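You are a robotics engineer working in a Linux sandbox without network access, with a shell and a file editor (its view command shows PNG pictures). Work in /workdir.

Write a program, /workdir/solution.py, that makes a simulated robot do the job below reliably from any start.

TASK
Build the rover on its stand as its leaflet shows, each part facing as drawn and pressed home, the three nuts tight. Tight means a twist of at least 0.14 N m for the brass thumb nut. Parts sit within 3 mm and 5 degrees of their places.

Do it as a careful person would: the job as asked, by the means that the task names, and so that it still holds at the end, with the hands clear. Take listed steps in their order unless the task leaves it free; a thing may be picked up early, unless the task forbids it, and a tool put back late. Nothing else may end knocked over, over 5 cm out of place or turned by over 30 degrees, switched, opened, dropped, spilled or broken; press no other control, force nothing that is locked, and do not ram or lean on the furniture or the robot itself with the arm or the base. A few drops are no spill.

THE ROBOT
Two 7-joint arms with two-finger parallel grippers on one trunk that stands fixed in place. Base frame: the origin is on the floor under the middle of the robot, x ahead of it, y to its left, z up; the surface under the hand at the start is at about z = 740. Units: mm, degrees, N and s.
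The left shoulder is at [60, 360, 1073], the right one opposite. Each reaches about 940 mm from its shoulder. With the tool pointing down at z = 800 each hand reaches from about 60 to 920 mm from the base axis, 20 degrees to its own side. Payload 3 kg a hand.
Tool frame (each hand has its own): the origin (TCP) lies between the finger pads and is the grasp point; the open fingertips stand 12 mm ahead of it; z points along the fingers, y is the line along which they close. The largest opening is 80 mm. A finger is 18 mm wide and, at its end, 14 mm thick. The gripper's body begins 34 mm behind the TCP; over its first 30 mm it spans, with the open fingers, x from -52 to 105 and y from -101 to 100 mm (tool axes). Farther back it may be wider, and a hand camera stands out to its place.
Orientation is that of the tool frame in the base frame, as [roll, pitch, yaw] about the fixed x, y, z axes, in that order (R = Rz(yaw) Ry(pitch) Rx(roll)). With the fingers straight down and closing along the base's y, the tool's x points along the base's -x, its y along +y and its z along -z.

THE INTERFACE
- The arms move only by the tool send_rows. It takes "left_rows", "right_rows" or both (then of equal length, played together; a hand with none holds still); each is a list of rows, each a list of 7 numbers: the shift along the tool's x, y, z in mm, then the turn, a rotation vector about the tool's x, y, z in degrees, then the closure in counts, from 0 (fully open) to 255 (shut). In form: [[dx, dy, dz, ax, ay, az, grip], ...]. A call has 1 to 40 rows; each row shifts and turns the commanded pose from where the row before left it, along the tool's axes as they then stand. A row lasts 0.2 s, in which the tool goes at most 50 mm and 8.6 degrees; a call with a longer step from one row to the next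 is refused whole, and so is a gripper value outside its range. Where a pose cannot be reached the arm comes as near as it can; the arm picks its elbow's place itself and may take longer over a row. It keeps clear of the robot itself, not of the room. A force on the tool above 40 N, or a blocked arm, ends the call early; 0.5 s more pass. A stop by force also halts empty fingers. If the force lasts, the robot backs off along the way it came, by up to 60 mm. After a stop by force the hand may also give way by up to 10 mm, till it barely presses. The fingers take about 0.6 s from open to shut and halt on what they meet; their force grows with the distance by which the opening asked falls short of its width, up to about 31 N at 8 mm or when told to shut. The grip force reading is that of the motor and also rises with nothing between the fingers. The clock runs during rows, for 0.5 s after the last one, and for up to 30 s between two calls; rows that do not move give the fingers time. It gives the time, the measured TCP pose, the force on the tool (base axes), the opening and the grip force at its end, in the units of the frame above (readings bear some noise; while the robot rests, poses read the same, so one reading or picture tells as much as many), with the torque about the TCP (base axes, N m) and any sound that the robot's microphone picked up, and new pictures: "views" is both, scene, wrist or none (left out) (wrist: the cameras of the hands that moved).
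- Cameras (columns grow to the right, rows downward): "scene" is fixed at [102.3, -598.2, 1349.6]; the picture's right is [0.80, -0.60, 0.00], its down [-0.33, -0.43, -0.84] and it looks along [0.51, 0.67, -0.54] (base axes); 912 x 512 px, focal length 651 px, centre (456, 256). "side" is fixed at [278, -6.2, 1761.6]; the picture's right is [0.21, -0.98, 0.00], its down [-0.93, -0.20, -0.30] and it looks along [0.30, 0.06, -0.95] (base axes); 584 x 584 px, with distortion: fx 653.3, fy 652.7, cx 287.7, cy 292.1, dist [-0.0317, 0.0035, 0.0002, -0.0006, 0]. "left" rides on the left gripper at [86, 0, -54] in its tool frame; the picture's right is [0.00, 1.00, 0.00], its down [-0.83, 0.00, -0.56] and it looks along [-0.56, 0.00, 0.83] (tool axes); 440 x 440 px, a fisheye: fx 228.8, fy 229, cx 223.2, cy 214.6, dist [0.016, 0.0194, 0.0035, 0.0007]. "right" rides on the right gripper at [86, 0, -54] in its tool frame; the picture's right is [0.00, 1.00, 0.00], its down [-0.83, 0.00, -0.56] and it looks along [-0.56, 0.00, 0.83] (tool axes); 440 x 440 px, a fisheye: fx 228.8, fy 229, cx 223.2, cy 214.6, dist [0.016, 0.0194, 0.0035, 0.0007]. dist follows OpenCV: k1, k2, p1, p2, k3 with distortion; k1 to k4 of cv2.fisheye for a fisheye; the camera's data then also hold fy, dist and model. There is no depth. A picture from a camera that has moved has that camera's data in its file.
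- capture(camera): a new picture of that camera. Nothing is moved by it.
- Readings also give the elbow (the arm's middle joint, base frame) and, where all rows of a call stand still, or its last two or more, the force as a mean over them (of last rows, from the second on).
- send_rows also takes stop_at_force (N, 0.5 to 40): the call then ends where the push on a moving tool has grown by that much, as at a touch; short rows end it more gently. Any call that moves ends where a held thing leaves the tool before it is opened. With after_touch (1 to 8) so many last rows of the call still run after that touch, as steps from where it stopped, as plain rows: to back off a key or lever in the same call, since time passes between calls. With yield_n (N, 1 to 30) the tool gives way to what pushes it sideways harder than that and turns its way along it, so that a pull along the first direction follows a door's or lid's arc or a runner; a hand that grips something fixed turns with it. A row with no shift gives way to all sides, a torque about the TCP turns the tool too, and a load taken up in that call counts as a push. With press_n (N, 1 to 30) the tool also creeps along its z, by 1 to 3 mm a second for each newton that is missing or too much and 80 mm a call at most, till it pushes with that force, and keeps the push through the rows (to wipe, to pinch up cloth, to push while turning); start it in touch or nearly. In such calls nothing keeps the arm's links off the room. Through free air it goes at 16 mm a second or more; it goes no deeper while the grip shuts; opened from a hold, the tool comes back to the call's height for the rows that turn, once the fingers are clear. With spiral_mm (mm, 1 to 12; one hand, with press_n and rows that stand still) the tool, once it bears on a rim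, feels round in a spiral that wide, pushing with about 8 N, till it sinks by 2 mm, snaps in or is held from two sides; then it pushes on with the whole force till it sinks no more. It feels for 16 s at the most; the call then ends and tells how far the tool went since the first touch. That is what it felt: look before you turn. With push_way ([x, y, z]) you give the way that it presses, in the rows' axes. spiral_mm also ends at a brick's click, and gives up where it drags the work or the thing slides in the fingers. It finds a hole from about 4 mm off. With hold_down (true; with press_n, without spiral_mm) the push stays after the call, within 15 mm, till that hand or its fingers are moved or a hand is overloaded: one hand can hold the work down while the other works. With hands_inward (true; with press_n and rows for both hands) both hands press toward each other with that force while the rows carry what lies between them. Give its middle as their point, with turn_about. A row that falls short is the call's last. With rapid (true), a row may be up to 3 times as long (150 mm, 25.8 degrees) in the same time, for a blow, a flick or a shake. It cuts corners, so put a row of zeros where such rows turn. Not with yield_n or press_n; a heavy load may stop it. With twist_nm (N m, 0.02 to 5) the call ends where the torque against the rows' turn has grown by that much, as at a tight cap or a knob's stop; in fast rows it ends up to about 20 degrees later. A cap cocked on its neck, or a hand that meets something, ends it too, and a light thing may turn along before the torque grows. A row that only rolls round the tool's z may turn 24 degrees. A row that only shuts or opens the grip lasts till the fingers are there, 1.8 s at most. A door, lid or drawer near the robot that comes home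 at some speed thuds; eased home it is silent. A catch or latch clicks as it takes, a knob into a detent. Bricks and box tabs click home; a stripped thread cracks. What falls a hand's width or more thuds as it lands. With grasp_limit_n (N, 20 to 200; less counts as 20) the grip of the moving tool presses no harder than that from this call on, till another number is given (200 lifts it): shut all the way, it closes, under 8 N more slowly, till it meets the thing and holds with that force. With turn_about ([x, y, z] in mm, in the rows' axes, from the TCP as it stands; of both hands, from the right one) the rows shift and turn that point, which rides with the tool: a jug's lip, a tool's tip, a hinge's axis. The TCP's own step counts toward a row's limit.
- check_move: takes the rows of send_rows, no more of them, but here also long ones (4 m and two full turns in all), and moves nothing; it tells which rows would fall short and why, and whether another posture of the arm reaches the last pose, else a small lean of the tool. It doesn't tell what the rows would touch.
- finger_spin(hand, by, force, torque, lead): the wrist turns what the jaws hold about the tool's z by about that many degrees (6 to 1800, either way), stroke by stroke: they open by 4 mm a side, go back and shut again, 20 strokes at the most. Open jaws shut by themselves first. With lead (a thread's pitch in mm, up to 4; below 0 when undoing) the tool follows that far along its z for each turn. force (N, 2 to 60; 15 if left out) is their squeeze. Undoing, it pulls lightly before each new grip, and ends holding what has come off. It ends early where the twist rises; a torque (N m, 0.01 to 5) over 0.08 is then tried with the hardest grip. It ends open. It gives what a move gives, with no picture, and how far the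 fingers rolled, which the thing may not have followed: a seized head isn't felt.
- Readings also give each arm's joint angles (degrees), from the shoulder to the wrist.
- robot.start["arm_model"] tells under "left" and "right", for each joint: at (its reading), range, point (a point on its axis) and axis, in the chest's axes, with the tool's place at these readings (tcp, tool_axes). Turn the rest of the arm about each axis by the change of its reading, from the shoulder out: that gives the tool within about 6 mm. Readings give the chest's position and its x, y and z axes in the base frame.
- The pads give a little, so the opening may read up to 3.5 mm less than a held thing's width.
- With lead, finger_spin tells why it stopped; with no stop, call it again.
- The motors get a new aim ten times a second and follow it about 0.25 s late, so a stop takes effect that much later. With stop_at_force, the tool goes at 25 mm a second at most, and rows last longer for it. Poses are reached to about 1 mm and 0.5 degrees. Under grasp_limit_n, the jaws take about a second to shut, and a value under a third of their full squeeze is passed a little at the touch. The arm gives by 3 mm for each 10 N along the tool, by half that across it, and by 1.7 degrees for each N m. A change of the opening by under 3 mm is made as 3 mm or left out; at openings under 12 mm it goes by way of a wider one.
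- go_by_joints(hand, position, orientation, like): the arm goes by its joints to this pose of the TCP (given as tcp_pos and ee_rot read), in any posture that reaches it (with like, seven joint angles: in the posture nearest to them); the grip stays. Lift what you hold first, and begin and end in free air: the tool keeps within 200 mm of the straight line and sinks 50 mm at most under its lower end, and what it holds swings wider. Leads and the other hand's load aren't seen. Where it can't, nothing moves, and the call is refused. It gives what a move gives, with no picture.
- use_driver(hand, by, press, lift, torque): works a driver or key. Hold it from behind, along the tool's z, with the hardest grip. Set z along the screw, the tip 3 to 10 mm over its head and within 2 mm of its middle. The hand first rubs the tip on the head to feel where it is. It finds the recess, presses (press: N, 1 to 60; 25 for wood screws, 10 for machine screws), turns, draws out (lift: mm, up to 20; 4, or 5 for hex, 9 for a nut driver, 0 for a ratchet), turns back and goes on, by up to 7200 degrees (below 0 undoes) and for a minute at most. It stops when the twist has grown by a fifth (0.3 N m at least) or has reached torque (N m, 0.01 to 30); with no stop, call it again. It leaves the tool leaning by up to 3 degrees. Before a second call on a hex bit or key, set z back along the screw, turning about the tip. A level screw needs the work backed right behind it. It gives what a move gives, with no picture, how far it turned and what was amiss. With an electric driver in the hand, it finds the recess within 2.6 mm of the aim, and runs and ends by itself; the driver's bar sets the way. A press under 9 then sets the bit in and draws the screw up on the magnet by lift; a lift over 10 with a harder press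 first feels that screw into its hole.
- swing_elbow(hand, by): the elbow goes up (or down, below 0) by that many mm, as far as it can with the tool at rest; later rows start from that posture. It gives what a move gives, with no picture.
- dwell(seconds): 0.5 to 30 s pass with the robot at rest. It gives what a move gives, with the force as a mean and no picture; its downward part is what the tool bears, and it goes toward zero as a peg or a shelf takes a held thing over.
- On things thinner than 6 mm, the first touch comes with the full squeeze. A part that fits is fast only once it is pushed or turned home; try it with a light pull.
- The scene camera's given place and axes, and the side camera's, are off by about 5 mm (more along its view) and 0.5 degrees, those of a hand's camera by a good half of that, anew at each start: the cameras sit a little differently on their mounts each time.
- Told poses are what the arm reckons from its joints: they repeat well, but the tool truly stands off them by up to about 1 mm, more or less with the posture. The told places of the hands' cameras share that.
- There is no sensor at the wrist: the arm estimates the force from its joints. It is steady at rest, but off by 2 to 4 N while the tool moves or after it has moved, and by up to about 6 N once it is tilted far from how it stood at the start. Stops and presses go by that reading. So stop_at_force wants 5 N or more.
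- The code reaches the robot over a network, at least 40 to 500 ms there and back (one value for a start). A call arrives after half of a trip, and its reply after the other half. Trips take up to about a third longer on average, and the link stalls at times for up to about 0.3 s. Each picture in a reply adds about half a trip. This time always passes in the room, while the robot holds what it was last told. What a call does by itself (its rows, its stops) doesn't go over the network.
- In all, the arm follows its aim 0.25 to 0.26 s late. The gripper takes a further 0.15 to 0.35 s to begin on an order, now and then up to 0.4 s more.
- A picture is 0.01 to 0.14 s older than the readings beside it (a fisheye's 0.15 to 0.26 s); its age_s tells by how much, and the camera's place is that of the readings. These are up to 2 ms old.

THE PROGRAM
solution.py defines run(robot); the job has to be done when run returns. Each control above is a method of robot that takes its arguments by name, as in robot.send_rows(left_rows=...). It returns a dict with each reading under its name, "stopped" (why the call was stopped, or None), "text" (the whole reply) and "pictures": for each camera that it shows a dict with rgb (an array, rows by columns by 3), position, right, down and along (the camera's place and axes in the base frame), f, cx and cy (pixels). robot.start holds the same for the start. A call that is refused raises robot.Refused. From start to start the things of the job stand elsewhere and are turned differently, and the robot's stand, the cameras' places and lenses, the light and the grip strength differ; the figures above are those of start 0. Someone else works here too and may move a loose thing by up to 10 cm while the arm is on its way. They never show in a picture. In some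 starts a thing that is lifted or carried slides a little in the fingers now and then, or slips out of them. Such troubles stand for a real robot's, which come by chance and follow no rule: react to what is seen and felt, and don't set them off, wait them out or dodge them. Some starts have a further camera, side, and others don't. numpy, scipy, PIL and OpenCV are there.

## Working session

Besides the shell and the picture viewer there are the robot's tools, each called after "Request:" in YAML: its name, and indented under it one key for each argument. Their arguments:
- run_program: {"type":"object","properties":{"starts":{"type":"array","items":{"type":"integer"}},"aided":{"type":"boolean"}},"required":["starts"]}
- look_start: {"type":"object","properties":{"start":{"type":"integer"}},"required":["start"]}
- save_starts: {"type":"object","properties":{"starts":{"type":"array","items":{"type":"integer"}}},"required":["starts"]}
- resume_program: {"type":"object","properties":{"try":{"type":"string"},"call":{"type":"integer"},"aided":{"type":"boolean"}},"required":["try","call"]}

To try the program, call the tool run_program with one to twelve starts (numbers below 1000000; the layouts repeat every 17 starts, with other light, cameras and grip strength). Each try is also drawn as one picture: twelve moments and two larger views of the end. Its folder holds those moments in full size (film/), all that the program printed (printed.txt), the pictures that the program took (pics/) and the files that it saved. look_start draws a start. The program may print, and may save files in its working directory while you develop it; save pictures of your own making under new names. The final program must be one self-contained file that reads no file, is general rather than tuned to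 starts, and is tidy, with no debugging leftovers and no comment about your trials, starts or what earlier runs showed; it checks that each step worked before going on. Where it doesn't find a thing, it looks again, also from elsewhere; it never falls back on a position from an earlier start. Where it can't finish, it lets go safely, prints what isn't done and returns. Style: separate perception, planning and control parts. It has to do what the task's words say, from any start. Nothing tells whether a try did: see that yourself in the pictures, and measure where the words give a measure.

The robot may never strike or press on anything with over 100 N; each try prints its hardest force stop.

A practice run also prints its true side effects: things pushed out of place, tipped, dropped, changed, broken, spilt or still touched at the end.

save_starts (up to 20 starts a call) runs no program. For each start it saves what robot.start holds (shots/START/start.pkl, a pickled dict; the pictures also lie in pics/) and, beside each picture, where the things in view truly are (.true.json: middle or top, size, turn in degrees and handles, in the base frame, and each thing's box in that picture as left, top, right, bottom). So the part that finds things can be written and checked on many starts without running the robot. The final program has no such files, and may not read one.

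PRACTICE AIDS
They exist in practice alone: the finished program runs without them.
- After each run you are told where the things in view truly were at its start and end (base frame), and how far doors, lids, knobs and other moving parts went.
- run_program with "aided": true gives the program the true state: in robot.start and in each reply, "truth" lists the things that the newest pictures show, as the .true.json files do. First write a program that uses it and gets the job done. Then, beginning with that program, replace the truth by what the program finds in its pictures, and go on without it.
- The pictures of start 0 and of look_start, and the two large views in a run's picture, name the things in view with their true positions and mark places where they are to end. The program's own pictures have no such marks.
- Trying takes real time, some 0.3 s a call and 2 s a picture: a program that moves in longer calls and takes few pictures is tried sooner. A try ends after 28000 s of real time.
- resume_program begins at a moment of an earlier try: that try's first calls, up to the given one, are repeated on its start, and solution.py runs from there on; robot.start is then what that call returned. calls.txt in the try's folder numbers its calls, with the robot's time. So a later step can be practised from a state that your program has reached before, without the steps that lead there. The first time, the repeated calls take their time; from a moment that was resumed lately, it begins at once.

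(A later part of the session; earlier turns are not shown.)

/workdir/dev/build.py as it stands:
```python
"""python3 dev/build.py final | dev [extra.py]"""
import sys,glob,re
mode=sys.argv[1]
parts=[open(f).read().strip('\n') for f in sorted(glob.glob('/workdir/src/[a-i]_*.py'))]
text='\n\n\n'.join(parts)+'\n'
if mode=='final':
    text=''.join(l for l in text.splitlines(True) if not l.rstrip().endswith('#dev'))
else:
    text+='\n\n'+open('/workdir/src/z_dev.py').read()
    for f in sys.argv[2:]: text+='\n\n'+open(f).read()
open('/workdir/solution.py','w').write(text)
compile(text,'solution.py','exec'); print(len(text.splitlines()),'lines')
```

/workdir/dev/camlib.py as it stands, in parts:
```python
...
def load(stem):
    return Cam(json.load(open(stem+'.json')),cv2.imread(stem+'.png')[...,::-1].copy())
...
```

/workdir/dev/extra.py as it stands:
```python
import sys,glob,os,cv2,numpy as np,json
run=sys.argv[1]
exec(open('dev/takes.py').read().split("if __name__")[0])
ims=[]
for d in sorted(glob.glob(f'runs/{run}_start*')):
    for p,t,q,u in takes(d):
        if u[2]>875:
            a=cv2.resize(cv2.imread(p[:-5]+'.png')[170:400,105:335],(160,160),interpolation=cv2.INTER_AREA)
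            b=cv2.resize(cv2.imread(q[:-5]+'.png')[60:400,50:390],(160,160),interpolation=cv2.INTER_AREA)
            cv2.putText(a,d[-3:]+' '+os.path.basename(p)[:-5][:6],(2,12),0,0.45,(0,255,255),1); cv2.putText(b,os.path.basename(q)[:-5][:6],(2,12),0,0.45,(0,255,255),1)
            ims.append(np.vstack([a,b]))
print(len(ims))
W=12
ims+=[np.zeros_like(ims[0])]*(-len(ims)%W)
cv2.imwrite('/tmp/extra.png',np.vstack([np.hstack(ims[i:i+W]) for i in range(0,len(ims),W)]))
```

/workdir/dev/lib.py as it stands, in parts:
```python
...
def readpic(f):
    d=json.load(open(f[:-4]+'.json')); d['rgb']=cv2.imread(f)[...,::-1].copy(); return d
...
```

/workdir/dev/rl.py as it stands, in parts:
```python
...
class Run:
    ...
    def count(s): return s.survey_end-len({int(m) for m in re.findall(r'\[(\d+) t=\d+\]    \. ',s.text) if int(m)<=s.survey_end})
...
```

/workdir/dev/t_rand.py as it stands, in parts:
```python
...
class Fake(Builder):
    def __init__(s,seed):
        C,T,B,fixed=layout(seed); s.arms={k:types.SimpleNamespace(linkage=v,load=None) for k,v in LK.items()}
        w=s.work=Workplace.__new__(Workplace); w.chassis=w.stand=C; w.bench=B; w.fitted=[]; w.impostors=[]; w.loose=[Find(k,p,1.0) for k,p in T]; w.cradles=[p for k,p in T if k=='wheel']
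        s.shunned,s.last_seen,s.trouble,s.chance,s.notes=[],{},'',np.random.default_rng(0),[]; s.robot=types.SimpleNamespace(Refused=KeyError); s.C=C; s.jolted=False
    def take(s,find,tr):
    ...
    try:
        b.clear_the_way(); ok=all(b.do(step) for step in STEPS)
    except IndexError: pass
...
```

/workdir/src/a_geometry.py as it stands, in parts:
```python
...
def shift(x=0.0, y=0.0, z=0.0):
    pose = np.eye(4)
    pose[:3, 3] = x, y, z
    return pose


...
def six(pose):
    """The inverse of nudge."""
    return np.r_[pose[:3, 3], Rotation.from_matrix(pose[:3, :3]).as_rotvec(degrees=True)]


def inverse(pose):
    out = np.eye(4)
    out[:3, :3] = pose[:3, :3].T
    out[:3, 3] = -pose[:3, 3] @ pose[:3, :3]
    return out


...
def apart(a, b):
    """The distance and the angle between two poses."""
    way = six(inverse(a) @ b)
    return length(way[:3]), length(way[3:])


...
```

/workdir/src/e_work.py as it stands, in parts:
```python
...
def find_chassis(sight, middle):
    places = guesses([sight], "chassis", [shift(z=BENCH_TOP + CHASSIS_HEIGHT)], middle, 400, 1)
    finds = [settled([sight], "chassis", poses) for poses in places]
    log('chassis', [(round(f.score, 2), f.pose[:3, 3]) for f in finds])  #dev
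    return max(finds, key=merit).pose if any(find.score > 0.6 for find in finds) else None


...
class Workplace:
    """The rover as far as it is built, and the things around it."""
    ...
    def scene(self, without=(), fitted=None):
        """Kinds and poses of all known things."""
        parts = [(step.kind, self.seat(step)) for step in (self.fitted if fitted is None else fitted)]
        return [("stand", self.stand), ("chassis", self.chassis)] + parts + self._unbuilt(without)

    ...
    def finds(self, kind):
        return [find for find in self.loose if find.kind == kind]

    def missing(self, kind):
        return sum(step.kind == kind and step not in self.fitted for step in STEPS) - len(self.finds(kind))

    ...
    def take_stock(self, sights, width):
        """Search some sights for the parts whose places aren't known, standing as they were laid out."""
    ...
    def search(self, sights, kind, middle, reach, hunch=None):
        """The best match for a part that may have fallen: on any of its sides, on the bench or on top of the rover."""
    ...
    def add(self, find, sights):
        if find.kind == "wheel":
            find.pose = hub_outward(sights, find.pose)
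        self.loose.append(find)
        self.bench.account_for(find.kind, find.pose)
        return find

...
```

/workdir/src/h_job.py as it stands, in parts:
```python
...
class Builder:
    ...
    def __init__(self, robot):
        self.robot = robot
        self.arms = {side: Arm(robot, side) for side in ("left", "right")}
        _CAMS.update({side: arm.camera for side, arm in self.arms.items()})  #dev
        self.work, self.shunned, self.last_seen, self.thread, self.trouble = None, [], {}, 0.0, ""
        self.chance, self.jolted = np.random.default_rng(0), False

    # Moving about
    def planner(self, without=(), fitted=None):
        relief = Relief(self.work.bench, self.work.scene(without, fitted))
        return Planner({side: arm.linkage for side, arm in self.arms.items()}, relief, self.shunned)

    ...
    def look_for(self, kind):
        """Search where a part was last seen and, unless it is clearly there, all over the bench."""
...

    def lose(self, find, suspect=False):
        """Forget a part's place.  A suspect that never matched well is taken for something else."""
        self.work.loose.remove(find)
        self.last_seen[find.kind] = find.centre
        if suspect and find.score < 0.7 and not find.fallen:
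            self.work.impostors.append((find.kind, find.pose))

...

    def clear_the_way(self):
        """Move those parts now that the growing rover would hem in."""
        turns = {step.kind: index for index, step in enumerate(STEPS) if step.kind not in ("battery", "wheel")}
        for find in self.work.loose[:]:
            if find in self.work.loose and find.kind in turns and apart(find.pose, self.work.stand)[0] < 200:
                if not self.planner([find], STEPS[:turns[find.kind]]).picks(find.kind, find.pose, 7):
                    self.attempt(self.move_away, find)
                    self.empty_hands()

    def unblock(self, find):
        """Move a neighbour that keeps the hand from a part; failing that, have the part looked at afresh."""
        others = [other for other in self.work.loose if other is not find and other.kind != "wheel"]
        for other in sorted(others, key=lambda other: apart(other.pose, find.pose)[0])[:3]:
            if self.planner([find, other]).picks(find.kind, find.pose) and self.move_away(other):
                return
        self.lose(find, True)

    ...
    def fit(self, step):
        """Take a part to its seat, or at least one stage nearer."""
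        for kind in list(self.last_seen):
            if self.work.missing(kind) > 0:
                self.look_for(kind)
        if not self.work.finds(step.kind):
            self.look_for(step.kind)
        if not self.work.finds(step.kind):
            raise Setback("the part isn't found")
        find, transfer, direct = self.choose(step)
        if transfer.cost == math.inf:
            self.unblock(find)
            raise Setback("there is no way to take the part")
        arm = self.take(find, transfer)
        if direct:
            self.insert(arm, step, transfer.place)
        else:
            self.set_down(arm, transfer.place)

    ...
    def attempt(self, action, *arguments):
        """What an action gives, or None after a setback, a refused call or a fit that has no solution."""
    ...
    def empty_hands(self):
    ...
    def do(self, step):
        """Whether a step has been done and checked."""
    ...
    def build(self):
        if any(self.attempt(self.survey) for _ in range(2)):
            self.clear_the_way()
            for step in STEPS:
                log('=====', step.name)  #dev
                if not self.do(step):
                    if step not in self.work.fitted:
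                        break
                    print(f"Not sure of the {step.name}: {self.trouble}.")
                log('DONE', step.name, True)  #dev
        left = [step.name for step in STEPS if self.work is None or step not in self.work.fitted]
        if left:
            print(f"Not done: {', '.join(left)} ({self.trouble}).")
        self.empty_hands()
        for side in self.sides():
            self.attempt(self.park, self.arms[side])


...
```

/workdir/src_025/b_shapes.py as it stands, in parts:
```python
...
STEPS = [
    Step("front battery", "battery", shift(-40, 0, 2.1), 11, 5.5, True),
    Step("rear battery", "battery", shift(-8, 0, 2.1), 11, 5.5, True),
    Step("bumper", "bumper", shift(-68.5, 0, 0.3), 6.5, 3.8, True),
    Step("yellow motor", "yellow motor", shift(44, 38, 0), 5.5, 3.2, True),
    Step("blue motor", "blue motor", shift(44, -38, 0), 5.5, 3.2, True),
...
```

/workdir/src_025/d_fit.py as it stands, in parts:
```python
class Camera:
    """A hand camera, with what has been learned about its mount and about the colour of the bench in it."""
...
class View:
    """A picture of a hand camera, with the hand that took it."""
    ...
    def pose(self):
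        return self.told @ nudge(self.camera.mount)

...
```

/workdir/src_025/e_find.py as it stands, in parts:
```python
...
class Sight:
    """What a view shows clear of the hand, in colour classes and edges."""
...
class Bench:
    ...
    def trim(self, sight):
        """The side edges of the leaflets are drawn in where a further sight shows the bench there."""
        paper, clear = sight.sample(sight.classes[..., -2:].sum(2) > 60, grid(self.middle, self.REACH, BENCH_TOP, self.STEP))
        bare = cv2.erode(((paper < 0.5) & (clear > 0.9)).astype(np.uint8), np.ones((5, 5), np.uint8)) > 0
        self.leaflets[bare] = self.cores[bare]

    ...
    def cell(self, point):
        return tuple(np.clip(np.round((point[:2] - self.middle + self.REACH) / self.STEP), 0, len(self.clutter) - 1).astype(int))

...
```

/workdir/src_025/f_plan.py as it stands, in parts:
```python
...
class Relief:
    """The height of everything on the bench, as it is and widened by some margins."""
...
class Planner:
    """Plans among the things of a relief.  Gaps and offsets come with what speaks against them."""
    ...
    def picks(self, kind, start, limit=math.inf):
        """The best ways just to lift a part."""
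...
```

```bash
cd /workdir; cat > dev/t_245.py <<'E'
exec(open('/workdir/dev/t_rand.py').read().split("if __name__")[0])
import glob,os,json,pickle
def log(*a): pass
def keep(*a): pass
d='runs/026_start245'
files=sorted((f for f in glob.glob(d+'/pics/*.png') if '/000_' not in f),key=lambda f:int(f.split('/')[-1].split('_')[0]))
REL=shift(86,0,-54); REL[:3,:3]=Rotation.from_matrix(np.array([[0,1,0],[-.83,0,-.56],[-.56,0,.83]]).T).as_matrix()
cams={}
def view(f,width=80):
    p=readpic(f); side=f.split('_')[-1][:-4]; cam=cams.setdefault(side,Camera(p))
    T=shift(*p['position']); T[:3,:3]=Rotation.from_matrix(np.array([p['right'],p['down'],p['along']]).T).as_matrix()
    return View(cam,p,T@inverse(REL),width)
print([os.path.basename(f) for f in files[:17]])
S=[Sight(view(f)) for f in files[:17]]
guess=find_chassis(S[0],(650,100,740)); sights=S[1:13]; close=[S[1]]+S[4:7]+[S[7]]+S[10:13]
w=Workplace(sights,close,guess); w.take_stock(sights,350)
print(six(w.chassis),[(f.kind,f.pose[:2,3].round()) for f in w.loose])
drv=w.finds('driver')[0]; w.loose.remove(drv)
for s in S[14:17]: w.bench.trim(s)
f=w.search(S[14:17],'driver',drv.centre,190); w.add(f,S[14:17]); print(f.score,six(f.pose))
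pickle.dump(w,open('/tmp/w245.pkl','wb'))
for y in range(-200,40,20): print(y,w.bench.middle[0]-520+2*np.argmax(w.bench.leaflets[:,w.bench.cell(np.array([0,y,0.]))[1]]>0),end='; ')
for n in (0,3,5,8,9,12,13):
    P=Planner(LK,Relief(w.bench,w.scene([f],STEPS[:n])))
    t=time.time(); pk=P.picks('driver',f.pose)
    print(n,[(round(p.cost,1),p.side,p.grasp.tilt,round(p.grasp.width)) for p in pk[:3]],round(time.time()-t,1))
E
python3 dev/t_245.py
```

```text
['006_left.png', '009_left.png', '013_left.png', '016_left.png', '020_left.png', '024_left.png', '027_left.png', '031_left.png', '036_right.png', '040_right.png', '043_right.png', '047_right.png', '051_right.png', '054_right.png', '059_right.png', '064_right.png', '069_right.png']Traceback (most recent call last):
  File "/workdir/dev/t_245.py", line 16, in <module>
    w=Workplace(sights,close,guess); w.take_stock(sights,350)
  File "/workdir/src/e_work.py", line 65, in __init__
    guess = find_mount(camera, [sight for sight in close if sight.view.camera is camera], guess)
  File "/workdir/src/e_work.py", line 43, in find_mount
    matches = [sight.match(shape, sight.match(shape, guess, 30)[1], 4) for sight in sights]
                                  ~~~~~~~~~~~^^^^^^^^^^^^^^^^^^
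  File "/workdir/src/e_find.py", line 77, in match
    scene = view.in_camera([(shape, pose)])
  File "/workdir/src/d_fit.py", line 65, in in_camera
    return [(shape, back @ pose) for shape, pose in scene]
                    ~~~~~^~~~~~
ValueError: matmul: Input operand 1 does not have enough dimensions (has 0, gufunc core with signature (n?,k),(k,m?)->(n?,m?) requires 1)
```

```bash
cd /workdir; sed -i 's/files\[:17\]/files[:18]/g; s/find_chassis(S\[0\],(650,100,740)); sights=S\[1:13\]; close=.*/find_chassis(S[1],(650,0,740)); sights=S[2:14]; close=[S[2]]+S[5:8]+[S[8]]+S[11:14]/; s/S\[14:17\]/S[15:18]/g' dev/t_245.py; python3 dev/t_245.py | tail -n +2
```

```text
[729.81 -70.22 769.99  -0.    -0.02  -0.05] [('deck', array([799., 138.])), ('bumper', array([ 747., -183.])), ('yellow motor', array([594., 236.])), ('blue motor', array([ 548., -222.])), ('wheel', array([ 656., -236.])), ('wheel', array([656.,  95.])), ('battery', array([526.,  54.])), ('battery', array([593., 103.])), ('sensor', array([ 619., -182.])), ('radio', array([ 907., -329.])), ('driver', array([ 860., -157.])), ('nut', array([ 743., -241.])), ('nut', array([ 854., -216.])), ('nut', array([ 639., -368.])), ('sleeve', array([ 572., -308.])), ('sleeve', array([ 817., -250.])), ('sleeve', array([661., 245.]))]
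0.9660611748695374 [ 857.74  -85.44  740.     -0.      0.   -113.27]
-200 903.0; -180 903.0; -160 903.0; -140 903.0; -120 903.0; -100 903.0; -80 903.0; -60 903.0; -40 903.0; -20 905.0; 0 905.0; 20 905.0; 0 [(np.float64(9.9), 'right', 24, 40), (np.float64(12.2), 'right', 24, 40)] 2.4
3 [(np.float64(9.9), 'right', 24, 40), (np.float64(12.2), 'right', 24, 40)] 2.3
5 [] 6.1
8 [] 6.0
9 [] 6.0
12 [] 6.1
13 [] 6.2
```

```bash
cd /workdir; python3 - <<'E'
def sub(f,a,b):
    t=open('src/'+f).read(); assert t.count(a)==1,(f,a,t.count(a)); open('src/'+f,'w').write(t.replace(a,b))
t=open('src/h_job.py').read()
a=t.index('    def clear_the_way(self):'); b=t.index('    def unblock(self, find):')
sub('h_job.py',t[a:b],'''    def hemmed_in(self, find):
        """Whether the rover, grown till a part's turn comes, would keep the hand from it."""
        if find.kind in ("battery", "wheel") or find.fallen or apart(find.pose, self.work.stand)[0] > 200:
            return False
        earlier = STEPS[:max(index for index, step in enumerate(STEPS) if step.kind == find.kind)]
        return not self.planner([find], earlier).picks(find.kind, find.pose, 7)

    def clear_the_way(self):
        """Of the parts that have been found since the last time, move those now that would be hemmed in later."""
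        for _ in range(4):
            self.attempt(self.look_for_lost)
            for find in self.work.loose[:]:
                if find in self.work.loose and find not in self.vetted:
                    if not self.hemmed_in(find) or self.attempt(self.move_away, find) is False:
                        self.vetted.append(find)
                    self.empty_hands()
        self.vetted = self.work.loose[:]

''')
sub('h_job.py','''        for kind in list(self.last_seen):
            if self.work.missing(kind) > 0:
                self.look_for(kind)
        if not self.work.finds(step.kind):
            self.look_for(step.kind)
''','''        self.look_for_lost()
        if not self.work.finds(step.kind):
            self.look_for(step.kind)
''')
sub('h_job.py','''    def lose(self, find, suspect=False):
''','''    def look_for_lost(self):
        for kind in list(self.last_seen):
            if self.work.missing(kind) > 0:
                self.look_for(kind)

    def lose(self, find, suspect=False):
''')
sub('h_job.py','''        self.chance, self.jolted = np.random.default_rng(0), False
''','''        self.chance, self.jolted, self.vetted = np.random.default_rng(0), False, []
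''')
sub('h_job.py','''            self.clear_the_way()
            for step in STEPS:
''','''            for step in STEPS:
                self.clear_the_way()
''')
E
sed -i "s/s.jolted=False$/s.jolted=False; s.vetted=[]/; s/b.clear_the_way(); ok=all(b.do(step) for step in STEPS)/ok=all(b.clear_the_way() or b.do(step) for step in STEPS)/" dev/t_rand.py
cat > dev/t_245b.py <<'E'
exec(open('/workdir/dev/t_rand.py').read().split("if __name__")[0])
import pickle
b=Fake(0); b.work=pickle.load(open('/tmp/w245.pkl','rb')); b.C=b.work.chassis
t=time.time(); ok=all(b.clear_the_way() or b.do(step) for step in STEPS); print(ok,b.notes,time.time()-t)
E
(python3 dev/t_245b.py &  timeout 150 python3 dev/t_rand.py 0 4; wait)
```

```text
0 [780. -70.] ok ~ ~ 17s
True ['driver@[128. -15.] 11/5 rough', '~', 'battery@[-137.  173.] 8/6', 'radio@[ 177. -259.] 8/4', '~'] 19.55801272392273
1 [730. -70.] ok ~ ~ 13s
2 [780. -20.] ok ~ ~ driver@[-48. 108.] 8/1 ~ ~ 31s
3 [780.  30.] ok ~ ~ ~ radio@[-172.  -48.] 9/2 19s
```

```bash
cd /workdir; python3 dev/build.py dev
```

```text
2464 lines
```

Request:
run_program:
  starts: [245]

```text
start 245: the program ran to its end; ended at 1464 s after 974 calls; force stops 0; side effects: none; picture: runs/027_start245/film.png
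truly, at the start (base frame, mm): controller deck middle [799.0, 139.0, 750.0], turned 176.0 degrees; spacer sleeve middle [573.0, -308.0, 754.0], turned -154.0 degrees; spacer sleeve middle [661.0, 246.0, 754.0], turned 59.0 degrees; spacer sleeve middle [818.0, -250.0, 754.0], turned 103.0 degrees; yellow gear motor middle [595.0, 237.0, 751.0], turned 102.0 degrees; rover wheel middle [656.0, 95.0, 771.0], turned 0.0 degrees; battery middle [594.0, 103.0, 747.0], turned -106.0 degrees; blue gear motor middle [548.0, -222.0, 751.0], turned -89.0 degrees; rover wheel middle [656.0, -235.0, 771.0], turned -180.0 degrees; battery middle [527.0, 54.0, 747.0], turned -116.0 degrees; brass thumb nut middle [639.0, -367.0, 748.0], turned 134.0 degrees; brass thumb nut middle [855.0, -216.0, 748.0], turned -12.0 degrees; brass thumb nut middle [743.0, -240.0, 748.0], turned 11.0 degrees; driver module middle [860.0, -157.0, 750.0], turned 156.0 degrees; radio module middle [907.0, -328.0, 760.0], turned -83.0 degrees; range sensor middle [620.0, -181.0, 754.0], turned 16.0 degrees
truly, at the end (base frame, mm): controller deck middle [746.0, -69.0, 808.0], turned -90.0 degrees; spacer sleeve middle [707.0, -111.0, 784.0], turned 121.0 degrees; spacer sleeve middle [706.0, -29.0, 784.0], turned 34.0 degrees; spacer sleeve middle [788.0, -69.0, 784.0], turned 125.0 degrees; yellow gear motor middle [774.0, -31.0, 781.0], turned -89.0 degrees; rover wheel middle [794.0, -6.0, 781.0], turned -179.0 degrees; battery middle [722.0, -70.0, 779.0], turned -90.0 degrees; blue gear motor middle [775.0, -107.0, 781.0], turned -89.0 degrees; rover wheel middle [795.0, -132.0, 781.0], turned -179.0 degrees; battery middle [690.0, -70.0, 779.0], turned -89.0 degrees; brass thumb nut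 middle [706.0, -29.0, 809.0], turned -176.0 degrees; brass thumb nut middle [707.0, -111.0, 809.0], turned 64.0 degrees; brass thumb nut middle [788.0, -69.0, 809.0], turned 3.0 degrees; driver module middle [758.0, -36.0, 812.0], turned -90.0 degrees; radio module middle [759.0, -102.0, 821.0], turned -89.0 degrees; range sensor middle [701.0, -69.0, 816.0], turned -89.0 degrees
```

```bash
cd /workdir; grep -E "move away|take |SETBACK|discover|=====" runs/027_start245/log.txt | cut -c1-170 | head -14
```

```text
[45 t=58] move away driver 7.60
[45 t=58] take driver [ 860.8 -157.1  740. ] right cost 7.6 tilt 24 rough False width 33.7 pick 5.0 open 50 place 0.6 [ 693.   35.   26. -122.] [581.  59.  13.  19.]
[76 t=133] discover driver 0.94 [557.8 -71.8 750.7] up [0.0, 0.0, 1.0] yaw 89.78 fallen False
[76 t=133]     pic 20 discover
[76 t=133]     pic 20 discover
[76 t=133]     pic 20 discover
[76 t=133] ===== front battery
[76 t=133] take battery [526.5  53.6 740. ] right cost 2.2 tilt 0 rough False width 14.0 pick 0.0 open 30 place 1.2 [546.  30.   0. -22.] [630.  51.   3. -68.]
[106 t=171] ===== rear battery
[106 t=171] take battery [593.2 103.2 740. ] right cost 7.7 tilt 0 rough False width 14.0 pick 5.8 open 24 place 0.9 [609.  33.  19. -17.] [639.  46.   0. -66.]
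[137 t=209] ===== bumper
[137 t=209] take bumper [ 747.2 -182.9  740. ] right cost 0.3 tilt 0 rough False width 55.6 pick 0.1 open 72 place 0.2 [630.  42.   0. -77.] [ 585.   38.    0. -154.]
[170 t=249] ===== yellow motor
[174 t=259] take yellow motor [594.6 236.7 740. ] left cost 3.8 tilt 12 rough False width 19.0 pick 2.1 open 35 place 0.9 [510.  39.   8.  18.] [ 697.   47.    8. -145.]
```

```bash
cd /workdir && cp -r src src_028; python3 dev/build.py final; python3 dev/names.py; wc -l solution.py; diff solution.py solution_025.py | head -150
```

```text
2401 lines
unused globals ['LIKENESS', 'material', 'run']
unused methods []
unknown attrs ['Refused', 'align_vectors', 'as_matrix', 'as_rotvec', 'at', 'capture', 'default_rng', 'finger_spin', 'from_euler', 'from_matrix', 'go_by_joints', 'integers', 'lru_cache', 'send_rows', 'suppress', 'uniform', 'vertices']
long lines 0
2401 solution.py
1858c1858
<         self.chance, self.jolted, self.vetted = np.random.default_rng(0), False, []
---
>         self.chance, self.jolted = np.random.default_rng(0), False
1984,1988d1983
<     def look_for_lost(self):
<         for kind in list(self.last_seen):
<             if self.work.missing(kind) > 0:
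<                 self.look_for(kind)
< 
2116,2122d2110
<     def hemmed_in(self, find):
<         """Whether the rover, grown till a part's turn comes, would keep the hand from it."""
<         if find.kind in ("battery", "wheel") or find.fallen or apart(find.pose, self.work.stand)[0] > 200:
<             return False
<         earlier = STEPS[:max(index for index, step in enumerate(STEPS) if step.kind == find.kind)]
<         return not self.planner([find], earlier).picks(find.kind, find.pose, 7)
< 
2124,2130c2112,2117
<         """Of the parts that have been found since the last time, move those now that would be hemmed in later."""
<         for _ in range(4):
<             self.attempt(self.look_for_lost)
<             for find in self.work.loose[:]:
<                 if find in self.work.loose and find not in self.vetted:
<                     if not self.hemmed_in(find) or self.attempt(self.move_away, find) is False:
<                         self.vetted.append(find)
---
>         """Move those parts now that the growing rover would hem in."""
>         turns = {step.kind: index for index, step in enumerate(STEPS) if step.kind not in ("battery", "wheel")}
>         for find in self.work.loose[:]:
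>             if find in self.work.loose and find.kind in turns and apart(find.pose, self.work.stand)[0] < 200:
>                 if not self.planner([find], STEPS[:turns[find.kind]]).picks(find.kind, find.pose, 7):
>                     self.attempt(self.move_away, find)
2132d2118
<         self.vetted = self.work.loose[:]
2214c2200,2202
<         self.look_for_lost()
---
>         for kind in list(self.last_seen):
>             if self.work.missing(kind) > 0:
>                 self.look_for(kind)
2385a2374
>             self.clear_the_way()
2387d2375
<                 self.clear_the_way()
```

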